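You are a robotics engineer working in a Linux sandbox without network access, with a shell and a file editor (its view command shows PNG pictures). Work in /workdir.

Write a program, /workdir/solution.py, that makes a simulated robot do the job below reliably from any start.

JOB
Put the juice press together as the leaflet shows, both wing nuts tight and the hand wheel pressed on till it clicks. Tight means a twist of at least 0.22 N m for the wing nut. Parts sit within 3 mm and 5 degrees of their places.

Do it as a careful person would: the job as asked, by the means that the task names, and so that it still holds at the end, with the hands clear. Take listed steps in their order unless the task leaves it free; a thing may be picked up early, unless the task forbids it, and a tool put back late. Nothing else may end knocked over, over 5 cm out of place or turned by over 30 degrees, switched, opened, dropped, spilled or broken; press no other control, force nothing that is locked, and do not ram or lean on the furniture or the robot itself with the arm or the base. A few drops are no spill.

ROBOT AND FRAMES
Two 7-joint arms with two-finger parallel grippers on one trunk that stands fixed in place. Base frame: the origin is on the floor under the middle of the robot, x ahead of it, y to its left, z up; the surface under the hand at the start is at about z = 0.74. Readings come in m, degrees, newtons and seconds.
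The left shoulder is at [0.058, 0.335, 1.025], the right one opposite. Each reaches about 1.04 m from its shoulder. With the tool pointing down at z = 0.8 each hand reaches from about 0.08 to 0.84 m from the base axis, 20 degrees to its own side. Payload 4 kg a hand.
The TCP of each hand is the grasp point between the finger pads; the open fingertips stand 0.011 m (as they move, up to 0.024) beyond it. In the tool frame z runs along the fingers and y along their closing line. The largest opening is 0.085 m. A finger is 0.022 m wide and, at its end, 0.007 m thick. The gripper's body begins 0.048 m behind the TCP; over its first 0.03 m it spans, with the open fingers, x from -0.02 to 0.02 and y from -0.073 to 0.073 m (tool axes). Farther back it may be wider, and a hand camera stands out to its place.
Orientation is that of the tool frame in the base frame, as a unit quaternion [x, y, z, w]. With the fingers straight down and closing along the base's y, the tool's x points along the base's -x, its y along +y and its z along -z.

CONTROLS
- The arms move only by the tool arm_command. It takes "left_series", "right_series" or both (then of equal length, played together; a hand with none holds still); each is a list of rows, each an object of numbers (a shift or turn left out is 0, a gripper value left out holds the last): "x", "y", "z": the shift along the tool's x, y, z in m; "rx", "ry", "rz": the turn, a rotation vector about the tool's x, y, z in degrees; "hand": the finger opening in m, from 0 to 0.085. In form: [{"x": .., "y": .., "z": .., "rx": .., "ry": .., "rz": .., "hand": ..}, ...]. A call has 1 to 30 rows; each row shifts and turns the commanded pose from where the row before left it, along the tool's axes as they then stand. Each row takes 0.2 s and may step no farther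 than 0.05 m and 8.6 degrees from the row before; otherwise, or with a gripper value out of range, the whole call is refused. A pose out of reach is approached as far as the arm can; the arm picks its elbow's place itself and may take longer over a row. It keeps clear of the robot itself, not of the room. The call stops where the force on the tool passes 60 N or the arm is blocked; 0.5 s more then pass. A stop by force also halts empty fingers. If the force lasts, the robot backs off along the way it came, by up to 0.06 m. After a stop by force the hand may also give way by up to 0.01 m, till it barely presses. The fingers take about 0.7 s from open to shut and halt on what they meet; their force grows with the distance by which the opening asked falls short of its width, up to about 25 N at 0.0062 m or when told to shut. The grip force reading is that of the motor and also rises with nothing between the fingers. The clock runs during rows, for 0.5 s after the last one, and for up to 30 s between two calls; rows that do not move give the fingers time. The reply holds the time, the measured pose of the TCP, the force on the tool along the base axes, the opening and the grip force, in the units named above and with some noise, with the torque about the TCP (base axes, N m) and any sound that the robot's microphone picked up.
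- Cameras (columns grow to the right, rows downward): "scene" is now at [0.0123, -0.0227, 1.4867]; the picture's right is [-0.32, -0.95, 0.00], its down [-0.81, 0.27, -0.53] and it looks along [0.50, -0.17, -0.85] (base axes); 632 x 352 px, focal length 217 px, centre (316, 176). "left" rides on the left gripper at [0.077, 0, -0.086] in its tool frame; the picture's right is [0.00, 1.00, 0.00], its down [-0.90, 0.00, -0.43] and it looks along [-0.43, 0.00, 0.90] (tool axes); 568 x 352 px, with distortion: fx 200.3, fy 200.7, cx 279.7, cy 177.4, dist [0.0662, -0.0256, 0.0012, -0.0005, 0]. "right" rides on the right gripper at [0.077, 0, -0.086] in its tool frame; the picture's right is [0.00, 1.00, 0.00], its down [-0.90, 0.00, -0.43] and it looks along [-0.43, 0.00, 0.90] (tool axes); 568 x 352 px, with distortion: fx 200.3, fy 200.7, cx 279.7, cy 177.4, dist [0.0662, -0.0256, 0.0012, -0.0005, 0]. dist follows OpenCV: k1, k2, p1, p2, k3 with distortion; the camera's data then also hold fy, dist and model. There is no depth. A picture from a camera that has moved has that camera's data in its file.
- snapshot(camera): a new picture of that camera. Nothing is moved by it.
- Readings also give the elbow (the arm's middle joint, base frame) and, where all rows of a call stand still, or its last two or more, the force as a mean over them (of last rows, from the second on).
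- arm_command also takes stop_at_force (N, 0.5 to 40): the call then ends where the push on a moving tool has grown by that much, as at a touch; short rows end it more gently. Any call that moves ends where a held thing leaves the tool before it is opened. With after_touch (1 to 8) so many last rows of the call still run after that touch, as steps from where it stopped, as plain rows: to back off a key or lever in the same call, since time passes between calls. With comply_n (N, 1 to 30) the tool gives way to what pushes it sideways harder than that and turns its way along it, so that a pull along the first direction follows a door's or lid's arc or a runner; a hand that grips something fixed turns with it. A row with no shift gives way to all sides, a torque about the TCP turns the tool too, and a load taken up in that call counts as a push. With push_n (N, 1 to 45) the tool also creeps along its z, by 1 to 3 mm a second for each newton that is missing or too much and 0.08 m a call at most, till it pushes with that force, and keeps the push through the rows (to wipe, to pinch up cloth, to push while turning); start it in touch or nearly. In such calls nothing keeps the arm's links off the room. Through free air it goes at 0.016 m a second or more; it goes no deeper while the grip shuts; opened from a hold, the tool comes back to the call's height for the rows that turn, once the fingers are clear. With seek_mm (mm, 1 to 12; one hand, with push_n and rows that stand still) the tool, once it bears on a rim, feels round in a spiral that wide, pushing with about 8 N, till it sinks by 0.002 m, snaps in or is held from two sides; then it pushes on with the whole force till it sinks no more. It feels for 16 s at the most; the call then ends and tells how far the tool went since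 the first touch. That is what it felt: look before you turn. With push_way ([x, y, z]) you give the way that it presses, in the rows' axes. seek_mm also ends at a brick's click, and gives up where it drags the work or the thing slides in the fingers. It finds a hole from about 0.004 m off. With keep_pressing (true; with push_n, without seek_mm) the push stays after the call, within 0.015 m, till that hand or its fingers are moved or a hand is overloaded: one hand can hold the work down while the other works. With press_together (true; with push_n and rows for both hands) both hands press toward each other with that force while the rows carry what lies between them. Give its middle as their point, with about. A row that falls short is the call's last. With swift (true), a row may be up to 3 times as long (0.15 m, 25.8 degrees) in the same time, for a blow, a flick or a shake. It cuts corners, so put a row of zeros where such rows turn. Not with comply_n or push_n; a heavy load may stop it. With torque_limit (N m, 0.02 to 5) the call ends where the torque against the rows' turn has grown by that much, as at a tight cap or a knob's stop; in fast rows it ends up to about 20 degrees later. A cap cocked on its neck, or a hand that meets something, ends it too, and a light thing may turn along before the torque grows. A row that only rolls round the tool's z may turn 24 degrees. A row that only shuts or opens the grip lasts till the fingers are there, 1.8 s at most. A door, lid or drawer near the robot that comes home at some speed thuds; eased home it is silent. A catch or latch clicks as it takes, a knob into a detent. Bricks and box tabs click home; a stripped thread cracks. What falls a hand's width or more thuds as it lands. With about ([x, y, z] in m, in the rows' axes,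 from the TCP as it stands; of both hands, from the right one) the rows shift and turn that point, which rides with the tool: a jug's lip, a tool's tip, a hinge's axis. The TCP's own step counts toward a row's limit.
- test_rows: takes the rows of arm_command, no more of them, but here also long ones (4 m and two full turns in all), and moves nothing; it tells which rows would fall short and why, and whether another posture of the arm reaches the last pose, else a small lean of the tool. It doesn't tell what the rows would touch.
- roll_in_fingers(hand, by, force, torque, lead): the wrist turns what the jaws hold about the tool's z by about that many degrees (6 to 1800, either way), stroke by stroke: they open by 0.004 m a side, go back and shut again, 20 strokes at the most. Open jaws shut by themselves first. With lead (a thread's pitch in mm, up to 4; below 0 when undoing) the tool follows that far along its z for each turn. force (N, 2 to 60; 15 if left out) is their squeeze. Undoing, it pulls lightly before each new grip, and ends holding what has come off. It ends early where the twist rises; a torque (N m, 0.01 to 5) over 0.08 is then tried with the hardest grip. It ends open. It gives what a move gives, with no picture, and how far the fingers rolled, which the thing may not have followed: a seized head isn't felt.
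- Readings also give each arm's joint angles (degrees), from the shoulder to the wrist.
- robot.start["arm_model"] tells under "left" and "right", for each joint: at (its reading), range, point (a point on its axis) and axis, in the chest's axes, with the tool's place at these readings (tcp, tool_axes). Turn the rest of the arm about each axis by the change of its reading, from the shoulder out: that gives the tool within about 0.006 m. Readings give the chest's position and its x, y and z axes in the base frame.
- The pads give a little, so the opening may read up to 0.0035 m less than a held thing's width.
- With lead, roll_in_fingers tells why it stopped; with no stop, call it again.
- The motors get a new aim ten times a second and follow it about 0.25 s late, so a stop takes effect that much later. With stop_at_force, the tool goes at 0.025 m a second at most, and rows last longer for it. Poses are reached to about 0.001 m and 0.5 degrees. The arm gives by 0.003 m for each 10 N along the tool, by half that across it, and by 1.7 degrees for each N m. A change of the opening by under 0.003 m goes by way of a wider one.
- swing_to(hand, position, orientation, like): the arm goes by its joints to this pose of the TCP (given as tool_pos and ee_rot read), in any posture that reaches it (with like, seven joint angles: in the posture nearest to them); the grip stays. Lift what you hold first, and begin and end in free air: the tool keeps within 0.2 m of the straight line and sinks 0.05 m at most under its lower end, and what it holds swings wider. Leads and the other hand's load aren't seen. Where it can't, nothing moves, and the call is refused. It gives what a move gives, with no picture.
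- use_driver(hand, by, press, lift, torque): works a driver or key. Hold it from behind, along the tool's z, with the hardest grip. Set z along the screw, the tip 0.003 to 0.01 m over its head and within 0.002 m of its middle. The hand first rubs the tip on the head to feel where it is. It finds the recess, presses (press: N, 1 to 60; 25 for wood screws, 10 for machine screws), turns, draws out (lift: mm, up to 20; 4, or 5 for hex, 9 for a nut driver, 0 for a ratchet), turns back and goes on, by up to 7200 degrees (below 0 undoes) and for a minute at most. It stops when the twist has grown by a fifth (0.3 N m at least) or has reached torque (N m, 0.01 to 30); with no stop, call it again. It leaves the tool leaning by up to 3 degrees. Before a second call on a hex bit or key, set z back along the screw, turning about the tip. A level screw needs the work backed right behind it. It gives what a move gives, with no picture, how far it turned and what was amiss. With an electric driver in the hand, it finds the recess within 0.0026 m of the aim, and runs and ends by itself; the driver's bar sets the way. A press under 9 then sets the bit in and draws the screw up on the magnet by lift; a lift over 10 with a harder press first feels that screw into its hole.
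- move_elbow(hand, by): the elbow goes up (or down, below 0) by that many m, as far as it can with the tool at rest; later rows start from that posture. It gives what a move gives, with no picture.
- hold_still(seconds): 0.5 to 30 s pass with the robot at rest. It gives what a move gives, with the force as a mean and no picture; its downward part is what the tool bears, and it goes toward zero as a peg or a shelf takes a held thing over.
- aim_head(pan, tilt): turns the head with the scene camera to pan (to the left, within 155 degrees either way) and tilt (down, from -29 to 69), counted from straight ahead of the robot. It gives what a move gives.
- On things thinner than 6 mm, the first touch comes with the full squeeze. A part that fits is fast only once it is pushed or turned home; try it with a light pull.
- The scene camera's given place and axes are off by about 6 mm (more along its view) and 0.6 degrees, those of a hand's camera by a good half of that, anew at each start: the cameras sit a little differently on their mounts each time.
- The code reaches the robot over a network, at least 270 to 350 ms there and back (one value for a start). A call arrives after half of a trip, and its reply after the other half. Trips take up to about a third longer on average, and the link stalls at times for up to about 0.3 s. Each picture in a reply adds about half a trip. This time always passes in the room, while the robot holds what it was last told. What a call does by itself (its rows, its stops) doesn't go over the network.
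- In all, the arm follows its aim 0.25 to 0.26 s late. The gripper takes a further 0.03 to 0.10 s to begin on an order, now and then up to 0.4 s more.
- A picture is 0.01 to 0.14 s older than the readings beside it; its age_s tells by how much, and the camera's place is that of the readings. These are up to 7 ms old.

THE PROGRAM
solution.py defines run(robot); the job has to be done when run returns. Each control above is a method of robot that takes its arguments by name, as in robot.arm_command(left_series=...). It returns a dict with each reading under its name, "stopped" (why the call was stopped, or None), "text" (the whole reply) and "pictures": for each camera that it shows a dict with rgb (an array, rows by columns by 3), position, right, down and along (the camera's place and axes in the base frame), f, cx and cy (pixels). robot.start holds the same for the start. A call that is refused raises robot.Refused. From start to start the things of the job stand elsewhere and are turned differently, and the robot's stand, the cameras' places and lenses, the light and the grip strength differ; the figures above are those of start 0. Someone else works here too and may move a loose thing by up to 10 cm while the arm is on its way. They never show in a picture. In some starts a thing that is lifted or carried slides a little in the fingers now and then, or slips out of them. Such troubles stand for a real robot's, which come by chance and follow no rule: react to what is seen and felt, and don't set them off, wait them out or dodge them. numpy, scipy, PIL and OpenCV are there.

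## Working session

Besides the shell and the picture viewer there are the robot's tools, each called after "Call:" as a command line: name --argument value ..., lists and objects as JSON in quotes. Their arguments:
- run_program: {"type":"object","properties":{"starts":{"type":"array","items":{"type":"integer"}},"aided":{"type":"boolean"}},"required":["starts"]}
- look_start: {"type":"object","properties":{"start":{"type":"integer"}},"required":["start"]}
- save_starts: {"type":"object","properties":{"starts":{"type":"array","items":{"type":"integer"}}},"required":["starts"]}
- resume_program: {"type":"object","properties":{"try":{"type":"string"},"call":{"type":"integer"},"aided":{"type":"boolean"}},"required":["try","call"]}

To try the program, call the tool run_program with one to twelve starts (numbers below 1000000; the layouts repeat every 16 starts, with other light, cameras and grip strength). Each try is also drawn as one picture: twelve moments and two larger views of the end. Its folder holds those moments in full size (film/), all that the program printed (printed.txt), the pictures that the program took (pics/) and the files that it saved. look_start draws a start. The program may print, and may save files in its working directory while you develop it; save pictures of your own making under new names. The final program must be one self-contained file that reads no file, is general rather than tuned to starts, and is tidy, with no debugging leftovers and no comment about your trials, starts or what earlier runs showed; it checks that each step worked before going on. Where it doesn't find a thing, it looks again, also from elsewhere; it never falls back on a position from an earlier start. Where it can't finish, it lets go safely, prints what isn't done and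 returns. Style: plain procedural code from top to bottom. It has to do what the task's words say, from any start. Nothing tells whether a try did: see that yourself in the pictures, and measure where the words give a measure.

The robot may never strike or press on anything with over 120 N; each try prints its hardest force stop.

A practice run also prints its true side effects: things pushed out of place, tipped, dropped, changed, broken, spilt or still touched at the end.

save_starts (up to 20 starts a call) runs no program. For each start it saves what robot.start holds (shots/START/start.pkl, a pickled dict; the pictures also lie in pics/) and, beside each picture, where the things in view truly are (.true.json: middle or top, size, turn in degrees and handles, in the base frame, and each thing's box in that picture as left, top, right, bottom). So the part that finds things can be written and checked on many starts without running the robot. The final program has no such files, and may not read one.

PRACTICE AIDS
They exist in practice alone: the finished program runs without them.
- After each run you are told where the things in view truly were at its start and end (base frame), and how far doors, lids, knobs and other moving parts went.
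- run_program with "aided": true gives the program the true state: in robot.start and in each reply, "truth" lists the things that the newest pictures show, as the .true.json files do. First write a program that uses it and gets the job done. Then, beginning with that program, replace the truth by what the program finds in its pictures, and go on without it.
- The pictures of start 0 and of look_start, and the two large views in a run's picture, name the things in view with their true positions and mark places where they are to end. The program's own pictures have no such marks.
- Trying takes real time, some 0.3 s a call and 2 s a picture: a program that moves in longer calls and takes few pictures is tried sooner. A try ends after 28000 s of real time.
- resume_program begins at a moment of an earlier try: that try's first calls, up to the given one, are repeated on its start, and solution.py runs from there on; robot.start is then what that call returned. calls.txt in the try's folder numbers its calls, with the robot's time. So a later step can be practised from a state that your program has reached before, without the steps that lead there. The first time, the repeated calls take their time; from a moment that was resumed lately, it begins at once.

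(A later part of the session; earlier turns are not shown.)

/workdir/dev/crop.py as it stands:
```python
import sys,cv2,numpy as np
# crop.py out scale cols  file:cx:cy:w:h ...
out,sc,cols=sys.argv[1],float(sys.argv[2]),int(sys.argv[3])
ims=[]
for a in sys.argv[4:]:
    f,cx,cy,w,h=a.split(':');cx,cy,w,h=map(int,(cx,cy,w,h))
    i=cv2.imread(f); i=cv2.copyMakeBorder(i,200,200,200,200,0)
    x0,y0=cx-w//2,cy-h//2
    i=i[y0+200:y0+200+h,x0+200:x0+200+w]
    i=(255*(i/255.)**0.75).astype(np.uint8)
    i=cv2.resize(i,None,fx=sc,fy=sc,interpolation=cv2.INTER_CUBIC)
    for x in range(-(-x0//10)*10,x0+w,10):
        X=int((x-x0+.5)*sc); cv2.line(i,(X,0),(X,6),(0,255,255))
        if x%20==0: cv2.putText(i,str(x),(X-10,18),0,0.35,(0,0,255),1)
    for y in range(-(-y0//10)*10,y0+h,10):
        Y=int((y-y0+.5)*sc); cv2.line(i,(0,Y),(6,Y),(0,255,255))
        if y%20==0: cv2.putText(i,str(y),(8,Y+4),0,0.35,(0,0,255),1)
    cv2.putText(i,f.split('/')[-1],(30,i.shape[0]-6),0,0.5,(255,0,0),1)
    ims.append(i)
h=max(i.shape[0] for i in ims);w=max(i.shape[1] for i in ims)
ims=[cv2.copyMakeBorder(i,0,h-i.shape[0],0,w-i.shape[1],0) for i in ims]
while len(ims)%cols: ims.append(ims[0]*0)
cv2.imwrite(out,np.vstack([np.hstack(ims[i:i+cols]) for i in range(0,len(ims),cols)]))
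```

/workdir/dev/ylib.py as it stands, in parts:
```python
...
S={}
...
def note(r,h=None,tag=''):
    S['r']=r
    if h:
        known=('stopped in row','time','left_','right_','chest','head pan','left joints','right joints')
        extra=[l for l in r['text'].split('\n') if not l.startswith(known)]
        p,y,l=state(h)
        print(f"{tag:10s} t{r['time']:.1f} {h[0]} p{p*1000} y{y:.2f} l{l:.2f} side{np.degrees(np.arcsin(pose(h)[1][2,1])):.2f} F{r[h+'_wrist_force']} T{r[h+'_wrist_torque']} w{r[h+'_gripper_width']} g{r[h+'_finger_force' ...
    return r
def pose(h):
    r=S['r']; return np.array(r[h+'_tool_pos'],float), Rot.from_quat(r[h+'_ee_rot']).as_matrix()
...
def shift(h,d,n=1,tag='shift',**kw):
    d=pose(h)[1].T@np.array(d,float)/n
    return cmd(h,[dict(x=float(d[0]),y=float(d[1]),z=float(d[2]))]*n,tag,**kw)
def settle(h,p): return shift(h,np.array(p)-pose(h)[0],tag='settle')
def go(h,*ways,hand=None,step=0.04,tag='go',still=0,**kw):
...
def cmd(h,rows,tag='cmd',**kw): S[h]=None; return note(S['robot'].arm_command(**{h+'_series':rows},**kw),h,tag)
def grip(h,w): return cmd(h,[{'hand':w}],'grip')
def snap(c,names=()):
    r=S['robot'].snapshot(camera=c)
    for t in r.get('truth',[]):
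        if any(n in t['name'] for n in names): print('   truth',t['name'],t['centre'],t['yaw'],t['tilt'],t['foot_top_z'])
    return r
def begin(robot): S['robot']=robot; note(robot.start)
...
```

View /workdir/pics/a.png

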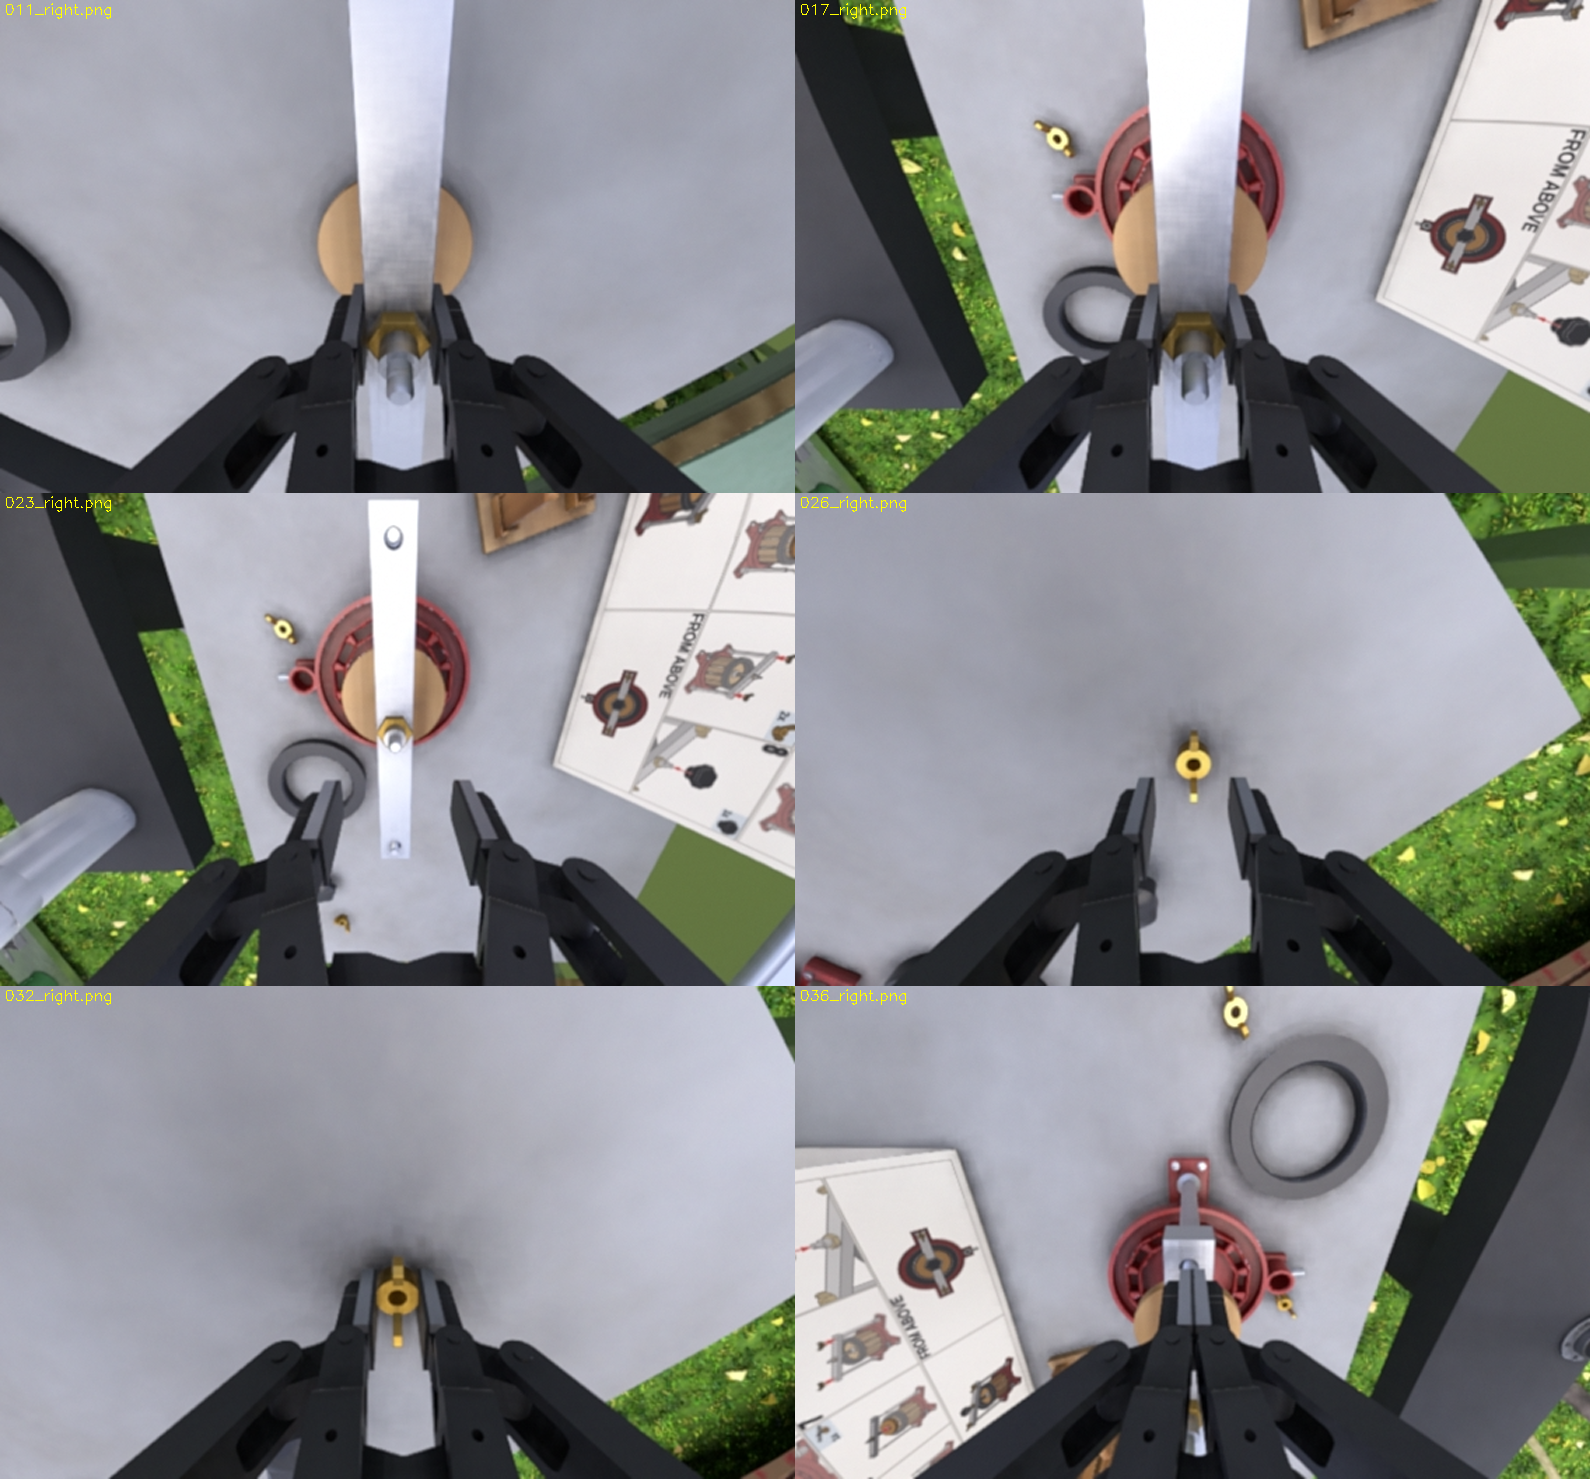

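View /workdir/runs/006_start1/film.png

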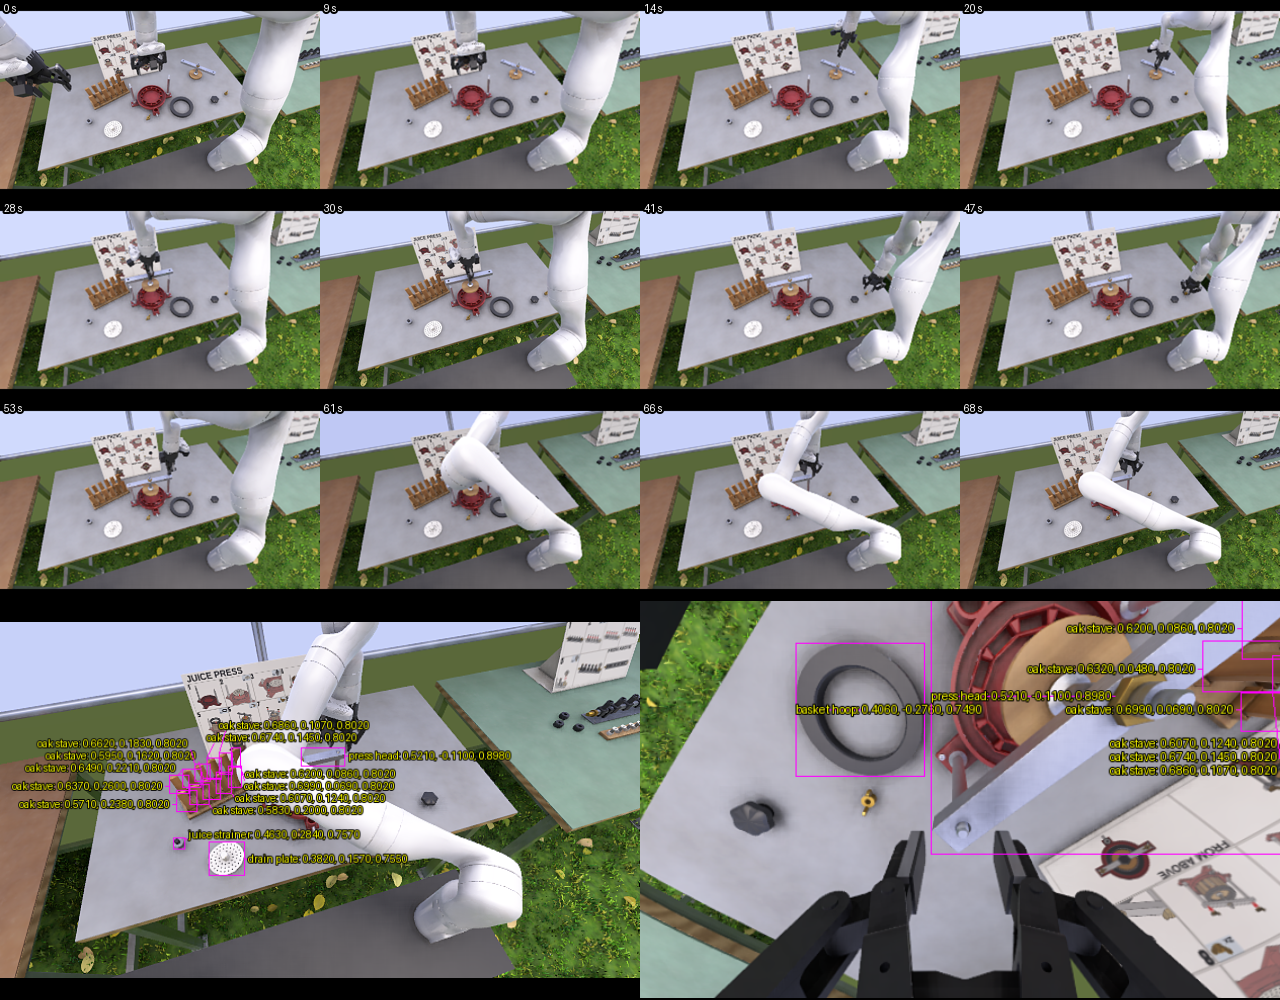

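```bash
cd /workdir; cat runs/006*/calls.txt | sed -n 15,30p
cat dev/ylib.py > solution.py; cat >> solution.py <<'EOF'
B=np.array([0.5204,-0.1092,0]); Z=np.array([0,0,1.])
def u(a): return np.array([np.cos(np.radians(a)),np.sin(np.radians(a)),0])
def run(robot):
    begin(robot)
    h='right'
    for N,y,K in ((np.array([0.4188,-0.6045,0]),130.5,B+u(-90)*0.112),(np.array([0.3913,-0.0544,0]),133.7,B+u(90)*0.112)):
        go(h,(pose(h)[0]*[1,1,0]+Z*1.03,),(np.array([0.40,N[1],1.03]),200,0),(N+Z*0.9,y,0),(N+Z*0.80,y,0),hand=0.034); settle(h,N+Z*0.79)
        shift(h,-Z*0.035,stop_at_force=5)
        shift(h,Z*0.001)
        grip(h,0.0); snap(h)
        r=go(h,(N+Z*1.0,y,0),(K+Z*1.0,320,0),(K+Z*0.975,320,0))
        if r['stopped']: continue
        settle(h,K+Z*0.967); snap(h)
        r=shift(h,-Z*0.02,stop_at_force=4); snap(h)
        for i in range(4):
            cmd(h,[{'rz':15.0}]*4,'turn',push_n=4,torque_limit=0.2)
        snap(h)
        r=shift(h,Z*0.003,stop_at_force=4)
        grip(h,0.05)
        shift(h,Z*0.04); snap(h)
        break
EOF
```

```text
15 32.8 s arm_command
16 34.2 s arm_command
17 35.7 s arm_command
18 36.0 s snapshot
19 41.1 s arm_command
20 41.5 s snapshot
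21 42.6 s arm_command
22 44.9 s arm_command
23 45.9 s arm_command
24 47.3 s arm_command
25 47.8 s snapshot
26 52.3 s arm_command
27 53.3 s arm_command
28 53.6 s snapshot
29 55.2 s arm_command
30 55.5 s snapshot
```

Call:
resume_program --try "006_start1" --call 17

```text
start 1: the program ran to its end; ended at 74 s after 21 calls; force stops 0; side effects: none; picture: runs/007_start1/film.png
truly, at the start (base frame, m): drain plate middle [0.382, 0.157, 0.755], turned 49.0 degrees; juice strainer middle [0.463, 0.284, 0.757], turned 99.0 degrees; oak stave middle [0.571, 0.238, 0.802], turned -72.0 degrees; oak stave middle [0.583, 0.2, 0.802], turned -72.0 degrees; oak stave middle [0.595, 0.162, 0.802], turned -72.0 degrees; oak stave middle [0.607, 0.124, 0.802], turned -72.0 degrees; oak stave middle [0.62, 0.086, 0.802], turned -72.0 degrees; oak stave middle [0.632, 0.048, 0.802], turned -72.0 degrees; oak stave middle [0.637, 0.26, 0.802], turned -72.0 degrees; oak stave middle [0.649, 0.221, 0.802], turned -72.0 degrees; oak stave middle [0.662, 0.183, 0.802], turned -72.0 degrees; oak stave middle [0.674, 0.145, 0.802], turned -72.0 degrees; oak stave middle [0.686, 0.107, 0.802], turned -72.0 degrees; oak stave middle [0.699, 0.069, 0.802], turned -72.0 degrees; basket hoop middle [0.406, -0.276, 0.749], turned -8.0 degrees; press head middle [0.642, -0.483, 0.798], turned -138.0 degrees
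truly, at the end (base frame, m): drain plate middle [0.382, 0.157, 0.755], turned 49.0 degrees; juice strainer middle [0.463, 0.284, 0.757], turned 99.0 degrees; oak stave middle [0.571, 0.238, 0.802], turned -72.0 degrees; oak stave middle [0.583, 0.2, 0.802], turned -72.0 degrees; oak stave middle [0.595, 0.162, 0.802], turned -72.0 degrees; oak stave middle [0.607, 0.124, 0.802], turned -72.0 degrees; oak stave middle [0.62, 0.086, 0.802], turned -72.0 degrees; oak stave middle [0.632, 0.048, 0.802], turned -72.0 degrees; oak stave middle [0.637, 0.26, 0.802], turned -72.0 degrees; oak stave middle [0.649, 0.221, 0.802], turned -72.0 degrees; oak stave middle [0.662, 0.183, 0.802], turned -72.0 degrees; oak stave middle [0.674, 0.145, 0.802], turned -72.0 degrees; oak stave middle [0.686, 0.107, 0.802], turned -72.0 degrees; oak stave middle [0.699, 0.069, 0.802], turned -72.0 degrees; basket hoop middle [0.406, -0.276, 0.749], turned -8.0 degrees; press head middle [0.521, -0.11, 0.898], turned -90.0 degrees
 t41.7 r p[ 420.6 -604.2  802.1] y130.71 l-0.14 side0.31 F[-0.7, 0.3, -0.4] T[0.05, -0.01, 0.02] w0.0342 g0.0 q[-25  38  18 104 -17  40   3]  
settle     t42.7 r p[ 418.3 -604.5  789.3] y130.71 l-0.14 side0.31 F[0.0, 0.7, 0.0] T[-0.01, 0.02, -0.01] w0.0342 g0.0 q[-26  40  18 105 -18  38   4]  
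shift      t45.0 r p[ 418.5 -604.2  763.2] y130.71 l-0.14 side0.31 F[-1.1, -0.6, 2.4] T[0.03, -0.01, 0.02] w0.0342 g0.1 q[-27  43  16 106 -19  34   5] stopped in row 1 (right hand): TOUCH 
shift      t46.0 r p[ 419.  -603.9  764.1] y130.71 l-0.14 side0.31 F[0.2, -0.2, -0.4] T[0.0, 0.02, 0.0] w0.0342 g0.1 q[-26  42  16 106 -19  34   5]  
grip       t47.5 r p[ 419.  -604.   764.1] y130.71 l-0.14 side0.31 F[0.0, -0.5, -0.3] T[-0.02, 0.03, 0.0] w0.0188 g42.2 q[-26  42  16 106 -19  34   5]  
go         t54.8 r p[ 515.9 -238.7 1000.2] y312.61 l-0.10 side-0.05 F[0.2, 0.5, 0.2] T[0.0, 0.01, 0.0] w0.0184 g42.8 q[ -4  26 -23  85  10  72 112]  
go         t56.0 r p[ 519.4 -222.2  975.6] y319.87 l-0.25 side0.03 F[-0.6, -0.3, -0.4] T[0.01, 0.01, 0.01] w0.0184 g42.9 q[ -3  28 -25  86  12  69 116]  
settle     t57.0 r p[ 520.2 -221.1  967.6] y319.76 l-0.19 side0.18 F[-0.1, 0.0, -1.4] T[-0.02, 0.02, -0.05] w0.0184 g42.7 q[ -3  28 -25  87  12  68 116]  
shift      t59.1 r p[ 520.3 -222.1  959.3] y319.76 l-0.15 side0.07 F[0.8, 0.3, 1.0] T[-0.08, 0.0, 0.02] w0.0184 g42.8 q[ -3  29 -25  88  12  66 116] stopped in row 1 (right hand): TOUCH 
turn       t62.0 r p[ 520.  -222.2  959.1] y259.77 l-0.25 side0.06 F[-1.8, -2.0, 4.2] T[-0.03, -0.01, 0.02] w0.0184 g42.7 q[  6  27 -11  88   5  65  62]  
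turn       t64.4 r p[ 519.8 -222.1  958.9] y199.81 l-0.15 side-0.21 F[-3.2, -0.7, 4.9] T[0.0, 0.05, 0.04] w0.0184 g43.3 q[15 26  3 89 -2 65  8]  
turn       t66.8 r p[ 519.9 -221.7  958.5] y139.87 l0.08 side-0.22 F[-2.5, 0.6, 4.5] T[0.02, 0.01, 0.05] w0.0184 g42.6 q[ 24  27  17  89  -8  65 -46]  
turn       t69.1 r p[ 520.  -221.7  958.3] y79.77 l0.26 side-0.22 F[-1.3, -0.3, 4.7] T[-0.01, 0.03, 0.07] w0.0184 g43.0 q[ 33  28  31  90 -16  66 -99]  
shift      t70.6 r p[ 520.1 -221.7  958.3] y79.86 l0.34 side-0.13 F[-1.9, 0.3, -1.9] T[0.02, -0.05, 0.01] w0.0184 g42.9 q[ 33  28  31  90 -16  66 -99]  
grip       t72.0 r p[ 521.2 -222.   959.3] y79.86 l0.34 side-0.13 F[-0.3, 0.1, 1.2] T[0.0, 0.01, 0.02] w0.0504 g0.0 q[ 33  28  31  89 -16  66 -99]  
shift      t73.0 r p[ 521.3 -221.9  999.9] y79.86 l0.42 side-0.21 F[0.0, -0.3, 0.1] T[0.02, -0.02, -0.02] w0.0504 g0.2 q[  33   26   31   85  -14   73 -100]
```

```bash
cd /workdir; cat runs/007*/printed.txt; ls runs/007*/pics/*.png
```

```text
go         t41.7 r p[ 420.6 -604.2  802.1] y130.71 l-0.14 side0.31 F[-0.7, 0.3, -0.4] T[0.05, -0.01, 0.02] w0.0342 g0.0 q[-25  38  18 104 -17  40   3]  
settle     t42.7 r p[ 418.3 -604.5  789.3] y130.71 l-0.14 side0.31 F[0.0, 0.7, 0.0] T[-0.01, 0.02, -0.01] w0.0342 g0.0 q[-26  40  18 105 -18  38   4]  
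shift      t45.0 r p[ 418.5 -604.2  763.2] y130.71 l-0.14 side0.31 F[-1.1, -0.6, 2.4] T[0.03, -0.01, 0.02] w0.0342 g0.1 q[-27  43  16 106 -19  34   5] stopped in row 1 (right hand): TOUCH 
shift      t46.0 r p[ 419.  -603.9  764.1] y130.71 l-0.14 side0.31 F[0.2, -0.2, -0.4] T[0.0, 0.02, 0.0] w0.0342 g0.1 q[-26  42  16 106 -19  34   5]  
grip       t47.5 r p[ 419.  -604.   764.1] y130.71 l-0.14 side0.31 F[0.0, -0.5, -0.3] T[-0.02, 0.03, 0.0] w0.0188 g42.2 q[-26  42  16 106 -19  34   5]  
go         t54.8 r p[ 515.9 -238.7 1000.2] y312.61 l-0.10 side-0.05 F[0.2, 0.5, 0.2] T[0.0, 0.01, 0.0] w0.0184 g42.8 q[ -4  26 -23  85  10  72 112]  
go         t56.0 r p[ 519.4 -222.2  975.6] y319.87 l-0.25 side0.03 F[-0.6, -0.3, -0.4] T[0.01, 0.01, 0.01] w0.0184 g42.9 q[ -3  28 -25  86  12  69 116]  
settle     t57.0 r p[ 520.2 -221.1  967.6] y319.76 l-0.19 side0.18 F[-0.1, 0.0, -1.4] T[-0.02, 0.02, -0.05] w0.0184 g42.7 q[ -3  28 -25  87  12  68 116]  
shift      t59.1 r p[ 520.3 -222.1  959.3] y319.76 l-0.15 side0.07 F[0.8, 0.3, 1.0] T[-0.08, 0.0, 0.02] w0.0184 g42.8 q[ -3  29 -25  88  12  66 116] stopped in row 1 (right hand): TOUCH 
turn       t62.0 r p[ 520.  -222.2  959.1] y259.77 l-0.25 side0.06 F[-1.8, -2.0, 4.2] T[-0.03, -0.01, 0.02] w0.0184 g42.7 q[  6  27 -11  88   5  65  62]  
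turn       t64.4 r p[ 519.8 -222.1  958.9] y199.81 l-0.15 side-0.21 F[-3.2, -0.7, 4.9] T[0.0, 0.05, 0.04] w0.0184 g43.3 q[15 26  3 89 -2 65  8]  
turn       t66.8 r p[ 519.9 -221.7  958.5] y139.87 l0.08 side-0.22 F[-2.5, 0.6, 4.5] T[0.02, 0.01, 0.05] w0.0184 g42.6 q[ 24  27  17  89  -8  65 -46]  
turn       t69.1 r p[ 520.  -221.7  958.3] y79.77 l0.26 side-0.22 F[-1.3, -0.3, 4.7] T[-0.01, 0.03, 0.07] w0.0184 g43.0 q[ 33  28  31  90 -16  66 -99]  
shift      t70.6 r p[ 520.1 -221.7  958.3] y79.86 l0.34 side-0.13 F[-1.9, 0.3, -1.9] T[0.02, -0.05, 0.01] w0.0184 g42.9 q[ 33  28  31  90 -16  66 -99]  
grip       t72.0 r p[ 521.2 -222.   959.3] y79.86 l0.34 side-0.13 F[-0.3, 0.1, 1.2] T[0.0, 0.01, 0.02] w0.0504 g0.0 q[ 33  28  31  89 -16  66 -99]  
shift      t73.0 r p[ 521.3 -221.9  999.9] y79.86 l0.42 side-0.21 F[0.0, -0.3, 0.1] T[0.02, -0.02, -0.02] w0.0504 g0.2 q[  33   26   31   85  -14   73 -100]  
runs/007_start1/pics/031_right.png
runs/007_start1/pics/036_right.png
runs/007_start1/pics/038_right.png
runs/007_start1/pics/045_right.png
runs/007_start1/pics/049_right.png
```

```bash
cd /workdir; P=runs/007_start1/pics; python3 dev/crop.py pics/a.png 4 3 $P/0{31,36,38,45,49}_right.png:282:215:130:130; tail -8 runs/007*/calls.txt
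```

```text
31 64.4 s arm_command
32 66.8 s arm_command
33 69.1 s arm_command
34 69.5 s snapshot
35 70.6 s arm_command
36 72.0 s arm_command
37 73.0 s arm_command
38 73.4 s snapshot
```

View /workdir/pics/a.png

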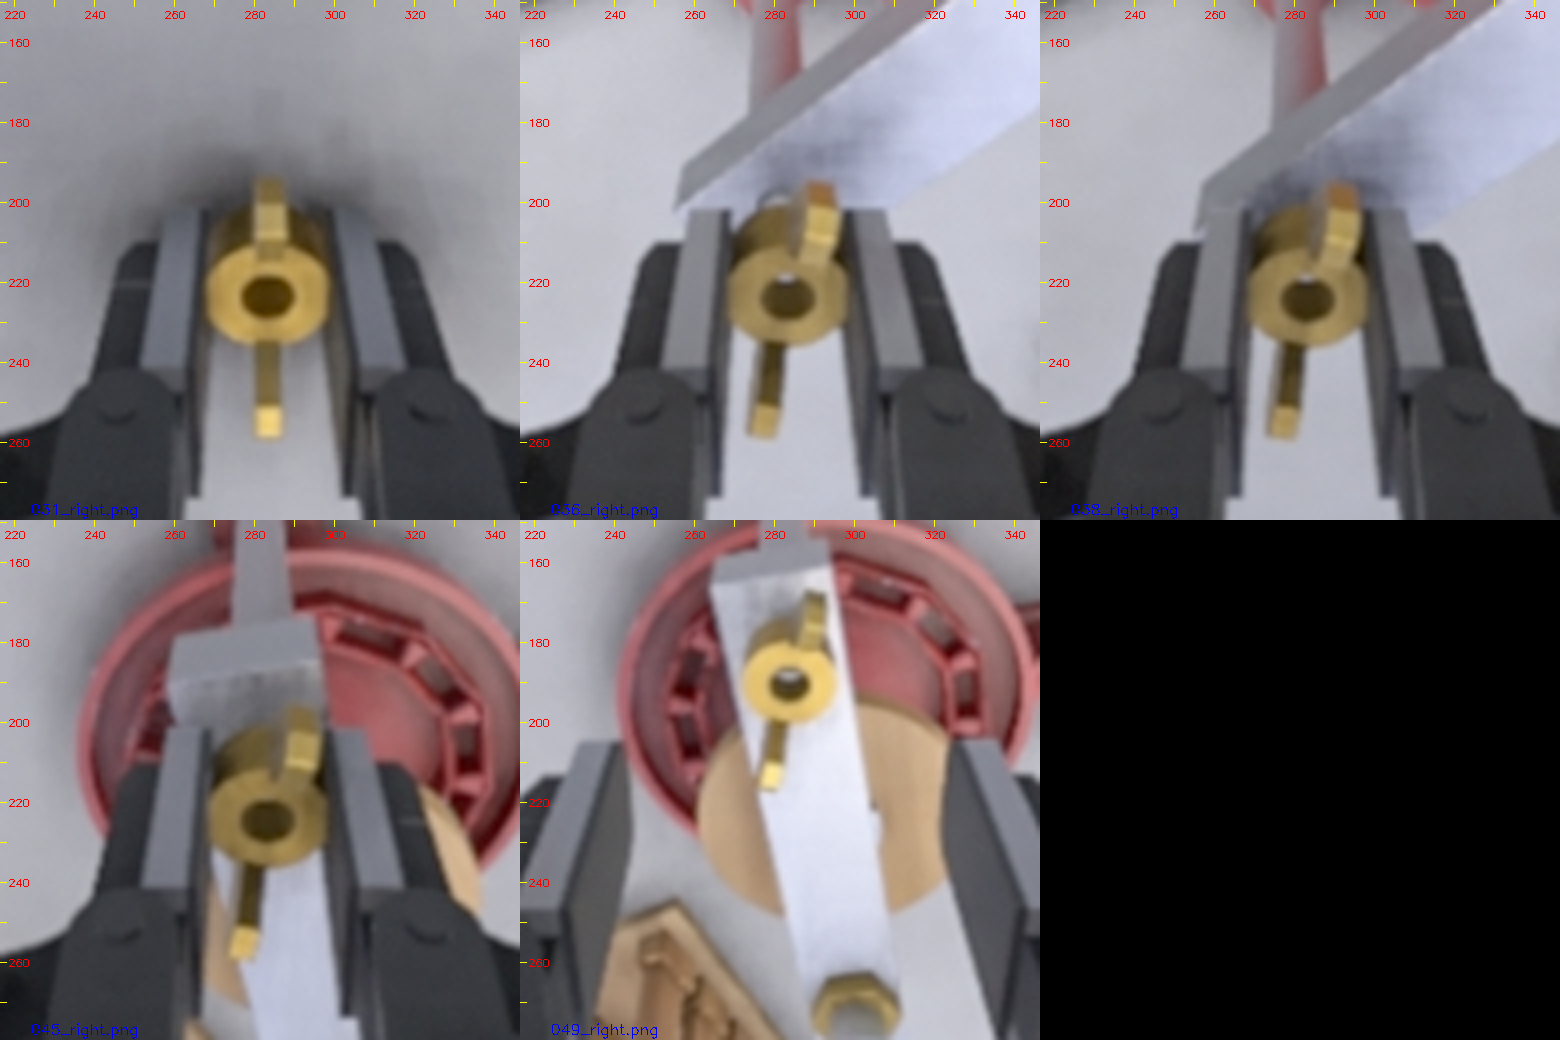

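```bash
cd /workdir; cat dev/ylib.py > solution.py; cat >> solution.py <<'EOF'
B=np.array([0.5204,-0.1092,0]); Z=np.array([0,0,1.])
def u(a): return np.array([np.cos(np.radians(a)),np.sin(np.radians(a)),0])
def run(robot):
    begin(robot)
    h='right'
    for i in range(3):
        r=note(robot.roll_in_fingers(hand=h,by=1440,force=15,torque=0.3,lead=1.25),h,'roll'); snap(h)
        print(r['text'])
        if 'twist' in r['text']: break
    S[h]=None
    p=pose(h)[0]
    go(h,(p+Z*0.05,),hand=0.06); snap(h)
    W=np.array([0.3909,-0.4984,0]); y=187.5
    go(h,(W+Z*1.0,y,0),(W+Z*0.81,y,0),hand=0.065); settle(h,W+Z*0.80); snap(h)
    shift(h,-Z*0.031,stop_at_force=5)
    grip(h,0.0); snap(h)
    r=go(h,(W+Z*1.03,y,0),(B+Z*1.03,y,0),(B+Z*1.0,y,0))
    settle(h,B+Z*0.992); snap(h)
    r=shift(h,-Z*0.035,stop_at_force=5); snap(h)
    r=cmd(h,[{'x':0.0}]*3,'seek',push_n=25,seek_mm=3); snap(h)
    r=shift(h,Z*0.004,stop_at_force=4)
    grip(h,0.07)
    shift(h,Z*0.04); snap(h)
EOF
```

```text
(no output)
```

Call:
resume_program --try "007_start1" --call 35

```text
start 1: the program ran to its end; ended at 304 s after 25 calls; force stops 0; side effects: none; picture: runs/008_start1/film.png
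truly, at the start (base frame, m): drain plate middle [0.382, 0.157, 0.755], turned 49.0 degrees; juice strainer middle [0.463, 0.284, 0.757], turned 99.0 degrees; oak stave middle [0.571, 0.238, 0.802], turned -72.0 degrees; oak stave middle [0.583, 0.2, 0.802], turned -72.0 degrees; oak stave middle [0.595, 0.162, 0.802], turned -72.0 degrees; oak stave middle [0.607, 0.124, 0.802], turned -72.0 degrees; oak stave middle [0.62, 0.086, 0.802], turned -72.0 degrees; oak stave middle [0.632, 0.048, 0.802], turned -72.0 degrees; oak stave middle [0.637, 0.26, 0.802], turned -72.0 degrees; oak stave middle [0.649, 0.221, 0.802], turned -72.0 degrees; oak stave middle [0.662, 0.183, 0.802], turned -72.0 degrees; oak stave middle [0.674, 0.145, 0.802], turned -72.0 degrees; oak stave middle [0.686, 0.107, 0.802], turned -72.0 degrees; oak stave middle [0.699, 0.069, 0.802], turned -72.0 degrees; basket hoop middle [0.406, -0.276, 0.749], turned -8.0 degrees; press head middle [0.642, -0.483, 0.798], turned -138.0 degrees
truly, at the end (base frame, m): drain plate middle [0.382, 0.157, 0.755], turned 49.0 degrees; juice strainer middle [0.463, 0.284, 0.757], turned 99.0 degrees; oak stave middle [0.571, 0.238, 0.802], turned -72.0 degrees; oak stave middle [0.583, 0.2, 0.802], turned -72.0 degrees; oak stave middle [0.595, 0.162, 0.802], turned -72.0 degrees; oak stave middle [0.607, 0.124, 0.802], turned -72.0 degrees; oak stave middle [0.62, 0.086, 0.802], turned -72.0 degrees; oak stave middle [0.632, 0.048, 0.802], turned -72.0 degrees; oak stave middle [0.637, 0.26, 0.802], turned -72.0 degrees; oak stave middle [0.649, 0.221, 0.802], turned -72.0 degrees; oak stave middle [0.662, 0.183, 0.802], turned -72.0 degrees; oak stave middle [0.674, 0.145, 0.802], turned -72.0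 degrees; oak stave middle [0.686, 0.107, 0.802], turned -72.0 degrees; oak stave middle [0.699, 0.069, 0.802], turned -72.0 degrees; basket hoop middle [0.406, -0.276, 0.749], turned -8.0 degrees; press head middle [0.519, -0.109, 0.898], turned -90.0 degrees
, -0.4, -0.3]
right_mean force: [0.09, 0.01, 0.09]
right_wrist_torque: [-0.02, 0.0, 0.01]
right_gripper_width: 0.0282
right_finger_force: 0.1
right_joint angles: [35.6, 29.4, 34.8, 89.9, -17.9, 66.5, -96.3]
right_elbow: [0.234, -0.212, 1.3902]
chest position: [-0.0, -0.0001, 1.0248]
chest axes: [[1.0, 0.0, 0.0], [0.0, 1.0, 0.0], [0.0, 0.0, 1.0]]
head pan, tilt: [-16.3, 56.4]
fingers rolled: 620.0
strokes: 6
go         t270.4 r p[ 520.3 -221.1 1002.7] y80.67 l-0.01 side0.16 F[0.3, -0.3, 0.6] T[-0.02, -0.02, 0.0] w0.0605 g0.1 q[ 36  27  36  84 -16  74 -98]  
go         t275.7 r p[ 389.2 -497.8  809.7] y187.22 l0.36 side0.21 F[-0.1, -0.2, 1.1] T[0.0, -0.03, -0.01] w0.0656 g0.0 q[-13  31  19 120 -18  32  52]  
settle     t276.7 r p[ 391.2 -498.3  800.3] y187.22 l0.35 side0.09 F[0.8, 0.6, 0.0] T[-0.01, -0.01, -0.04] w0.0656 g0.1 q[-13  32  18 120 -18  31  52]  
shift      t279.1 r p[ 391.3 -498.5  768.6] y187.34 l0.46 side0.09 F[0.6, 0.2, 0.6] T[0.0, -0.02, -0.01] w0.0656 g0.0 q[-16  36  15 121 -20  26  54]  
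grip       t281.1 r p[ 391.2 -498.5  769. ] y187.22 l0.36 side0.21 F[1.1, 0.5, -0.4] T[-0.01, 0.0, -0.02] w0.0516 g42.7 q[-16  36  15 121 -20  26  54]  
go         t286.3 r p[ 520.  -109.8 1002.5] y187.57 l-0.24 side-0.21 F[-0.5, -0.3, -1.0] T[0.01, -0.01, 0.01] w0.0516 g42.7 q[ 32  29  10  76  -5  75 -13]  
settle     t287.3 r p[ 520.4 -109.3  992. ] y187.57 l-0.13 side-0.22 F[0.0, 0.3, -0.5] T[0.0, 0.0, -0.01] w0.0516 g42.4 q[ 32  30  10  77  -5  74 -14]  
shift      t289.8 r p[ 520.6 -110.6  974.4] y187.79 l-0.20 side0.47 F[1.8, 0.4, 1.2] T[-0.59, 0.0, 0.04] w0.0516 g42.8 q[ 32  30  10  79  -5  71 -14] stopped in row 1 (right hand): TOUCH ['heard: snap']
seek       t299.7 r p[ 521.  -108.5  973.4] y188.83 l-0.50 side-0.54 F[1.3, -1.6, -0.8] T[-0.04, -0.03, -0.02] w0.0516 g42.1 q[ 31  30   9  80  -5  70 -12] stopped in row 3 (right hand): it sank and bears again, or is held from two sides ['the right tool went since the first touch: [0.0006, 0.0019, -0.0005]']
shift      t301.4 r p[ 520.6 -108.5  973.4] y188.83 l-0.50 side-0.54 F[-0.7, -0.7, -2.0] T[-0.03, -0.03, -0.02] w0.0516 g42.9 q[ 31  30   9  80  -5  70 -12] stopped in row 1 (right hand): TOUCH 
grip       t302.6 r p[ 521.7 -109.   973.2] y188.83 l-0.50 side-0.54 F[0.1, -0.1, 0.2] T[-0.01, -0.01, 0.01] w0.0699 g0.1 q[ 31  30   9  80  -5  70 -12]  
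shift      t303.8 r p[ 521.3 -108.7 1013.8] y188.84 l-0.62 side-0.53 F[-0.2, 0.0, -1.3] T[0.0, 0.01, 0.01] w0.0699 g0.3 q[ 31  29   9  75  -5  76 -13]
```

```bash
cd /workdir; cat runs/008*/printed.txt | grep -v "^left_\|^chest\|^right_"; ls runs/008*/pics/*.png
```

```text
roll       t131.8 r p[ 520.3 -221.7  956.2] y340.19 l0.38 side-0.17 F[-0.7, 0.3, -0.5] T[-0.03, -0.01, -0.01] w0.0286 g0.0 q[  55   43   75   91  -42   79 -175]  ['fingers rolled: 820.0', 'strokes: 6']
time: 131.8
head pan, tilt: [-16.3, 56.4]
fingers rolled: 820.0
strokes: 6
roll       t203.4 r p[ 520.  -221.7  953.1] y340.42 l-0.64 side-0.34 F[0.5, 1.4, 0.1] T[-0.02, 0.0, -0.02] w0.0282 g0.1 q[  54   44   74   90  -42   80 -175]  ['fingers rolled: 900.0', 'strokes: 6']
time: 203.4
head pan, tilt: [-16.3, 56.4]
fingers rolled: 900.0
strokes: 6
roll       t268.7 r p[ 520.1 -221.7  952.2] y80.67 l-0.01 side0.16 F[0.7, -0.4, -0.3] T[-0.02, 0.0, 0.01] w0.0282 g0.1 q[ 36  29  35  90 -18  66 -96]  ['fingers rolled: 620.0', 'strokes: 6']
time: 268.7
head pan, tilt: [-16.3, 56.4]
fingers rolled: 620.0
strokes: 6
go         t270.4 r p[ 520.3 -221.1 1002.7] y80.67 l-0.01 side0.16 F[0.3, -0.3, 0.6] T[-0.02, -0.02, 0.0] w0.0605 g0.1 q[ 36  27  36  84 -16  74 -98]  
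go         t275.7 r p[ 389.2 -497.8  809.7] y187.22 l0.36 side0.21 F[-0.1, -0.2, 1.1] T[0.0, -0.03, -0.01] w0.0656 g0.0 q[-13  31  19 120 -18  32  52]  
settle     t276.7 r p[ 391.2 -498.3  800.3] y187.22 l0.35 side0.09 F[0.8, 0.6, 0.0] T[-0.01, -0.01, -0.04] w0.0656 g0.1 q[-13  32  18 120 -18  31  52]  
shift      t279.1 r p[ 391.3 -498.5  768.6] y187.34 l0.46 side0.09 F[0.6, 0.2, 0.6] T[0.0, -0.02, -0.01] w0.0656 g0.0 q[-16  36  15 121 -20  26  54]  
grip       t281.1 r p[ 391.2 -498.5  769. ] y187.22 l0.36 side0.21 F[1.1, 0.5, -0.4] T[-0.01, 0.0, -0.02] w0.0516 g42.7 q[-16  36  15 121 -20  26  54]  
go         t286.3 r p[ 520.  -109.8 1002.5] y187.57 l-0.24 side-0.21 F[-0.5, -0.3, -1.0] T[0.01, -0.01, 0.01] w0.0516 g42.7 q[ 32  29  10  76  -5  75 -13]  
settle     t287.3 r p[ 520.4 -109.3  992. ] y187.57 l-0.13 side-0.22 F[0.0, 0.3, -0.5] T[0.0, 0.0, -0.01] w0.0516 g42.4 q[ 32  30  10  77  -5  74 -14]  
shift      t289.8 r p[ 520.6 -110.6  974.4] y187.79 l-0.20 side0.47 F[1.8, 0.4, 1.2] T[-0.59, 0.0, 0.04] w0.0516 g42.8 q[ 32  30  10  79  -5  71 -14] stopped in row 1 (right hand): TOUCH ['heard: snap']
seek       t299.7 r p[ 521.  -108.5  973.4] y188.83 l-0.50 side-0.54 F[1.3, -1.6, -0.8] T[-0.04, -0.03, -0.02] w0.0516 g42.1 q[ 31  30   9  80  -5  70 -12] stopped in row 3 (right hand): it sank and bears again, or is held from two sides ['the right tool went since the first touch: [0.0006, 0.0019, -0.0005]']
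shift      t301.4 r p[ 520.6 -108.5  973.4] y188.83 l-0.50 side-0.54 F[-0.7, -0.7, -2.0] T[-0.03, -0.03, -0.02] w0.0516 g42.9 q[ 31  30   9  80  -5  70 -12] stopped in row 1 (right hand): TOUCH 
grip       t302.6 r p[ 521.7 -109.   973.2] y188.83 l-0.50 side-0.54 F[0.1, -0.1, 0.2] T[-0.01, -0.01, 0.01] w0.0699 g0.1 q[ 31  30   9  80  -5  70 -12]  
shift      t303.8 r p[ 521.3 -108.7 1013.8] y188.84 l-0.62 side-0.53 F[-0.2, 0.0, -1.3] T[0.0, 0.01, 0.01] w0.0699 g0.3 q[ 31  29   9  75  -5  76 -13]  
runs/008_start1/pics/051_right.png
runs/008_start1/pics/054_right.png
runs/008_start1/pics/057_right.png
runs/008_start1/pics/059_right.png
runs/008_start1/pics/062_right.png
runs/008_start1/pics/065_right.png
runs/008_start1/pics/069_right.png
runs/008_start1/pics/071_right.png
runs/008_start1/pics/073_right.png
runs/008_start1/pics/078_right.png
```

```bash
cd /workdir; P=runs/008_start1/pics; python3 dev/crop.py pics/a.png 2.6 4 $P/0{51,54,57,59,62,65,69,71,73,78}_right.png:282:205:160:160; tail -28 runs/008*/calls.txt | head -12
```

```text
33 69.1 s arm_command
34 69.4 s snapshot
35 70.6 s arm_command
36 131.8 s roll_in_fingers
37 132.1 s snapshot
38 203.4 s roll_in_fingers
39 203.7 s snapshot
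40 268.7 s roll_in_fingers
41 269.1 s snapshot
42 270.4 s arm_command
43 270.7 s snapshot
44 275.7 s arm_command
```

View /workdir/pics/a.png

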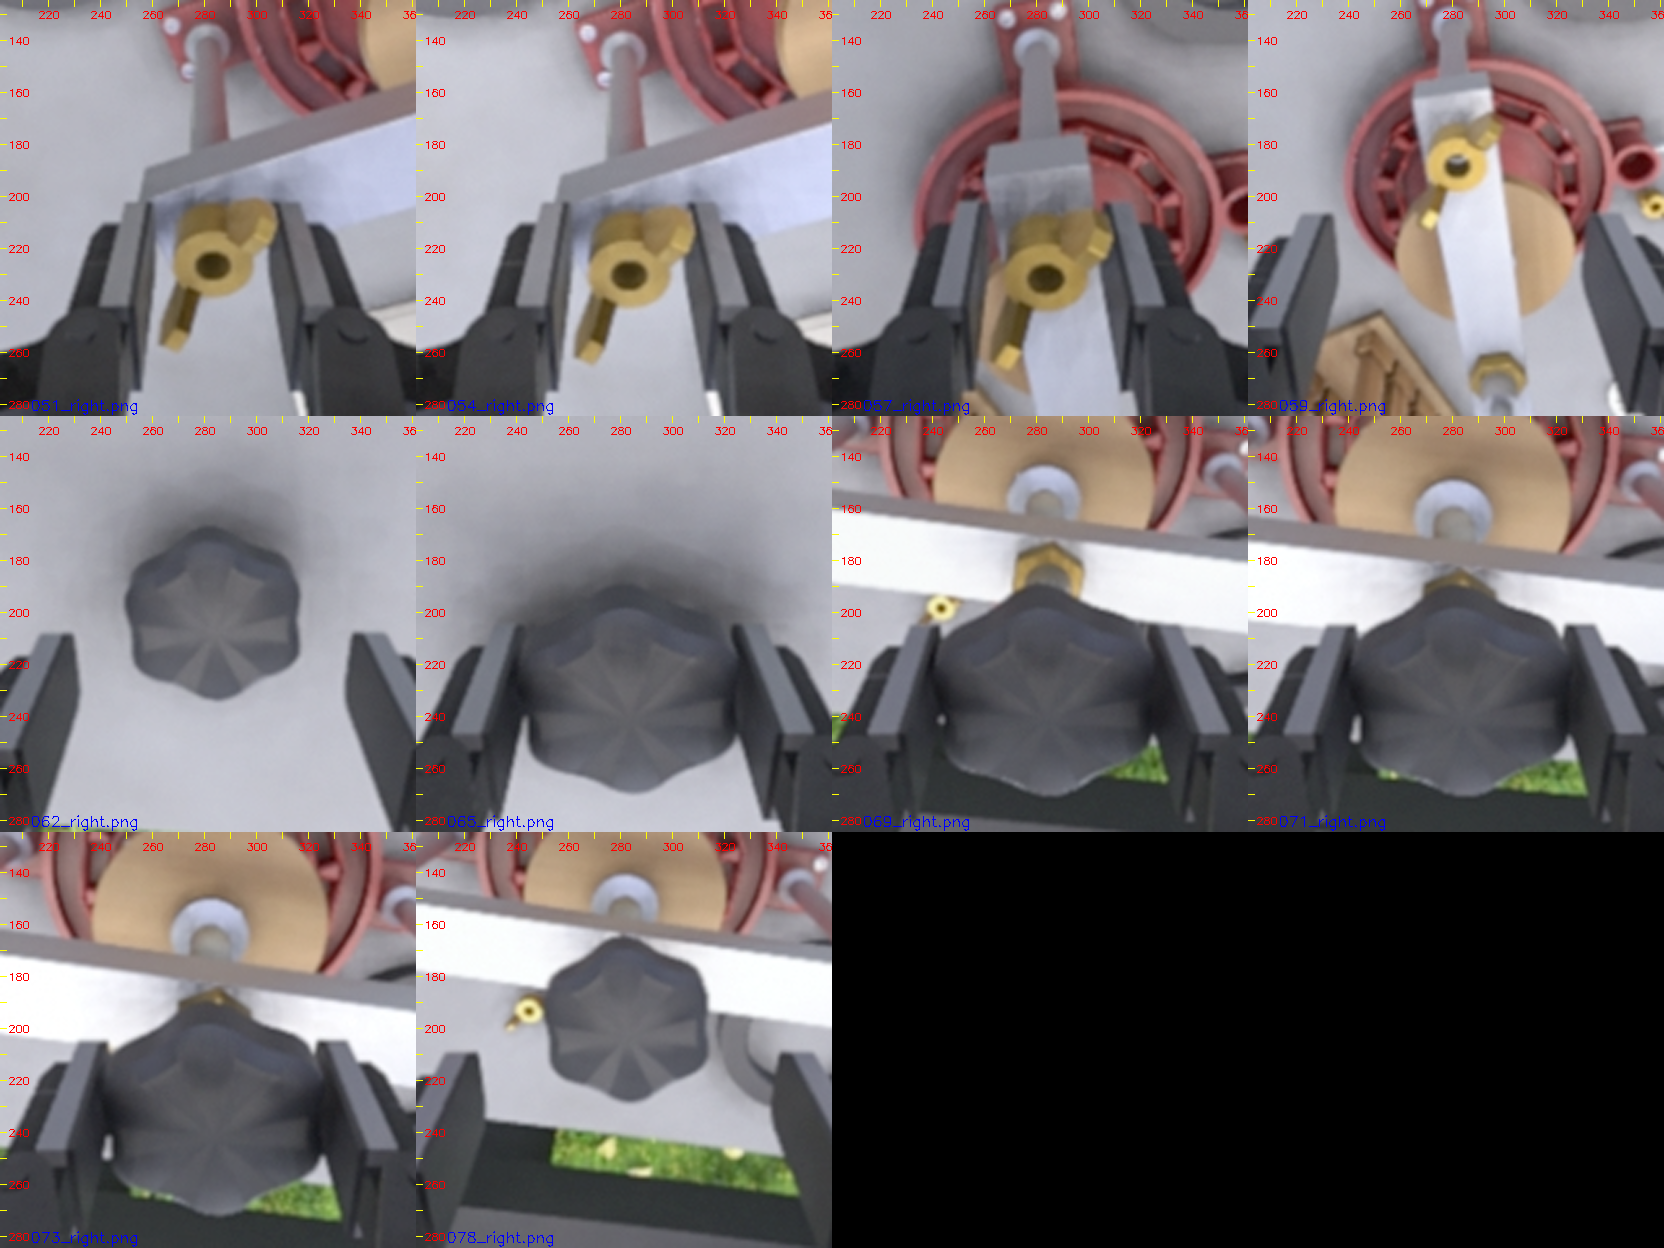

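```bash
cd /workdir; P=runs/005_start1/pics; ls $P/*.png | xargs -n1 basename | tr '\n' ' '; f=($(ls $P/*_left.png)); python3 dev/crop.py pics/a.png 2.6 4 $(for i in 1 3 5 6 7 9 10 15 16 17 21 22; do echo ${f[$i]}:282:185:170:220; done)
```

```text
000_left.png 000_right.png 000_scene.png 013_left.png 016_left.png 019_left.png 024_left.png 029_left.png 032_left.png 038_left.png 047_left.png 051_left.png 057_left.png 066_left.png 070_left.png 075_left.png 083_left.png 087_left.png 091_left.png 100_left.png 104_left.png 108_left.png 117_left.png 120_left.png 127_left.png 
```

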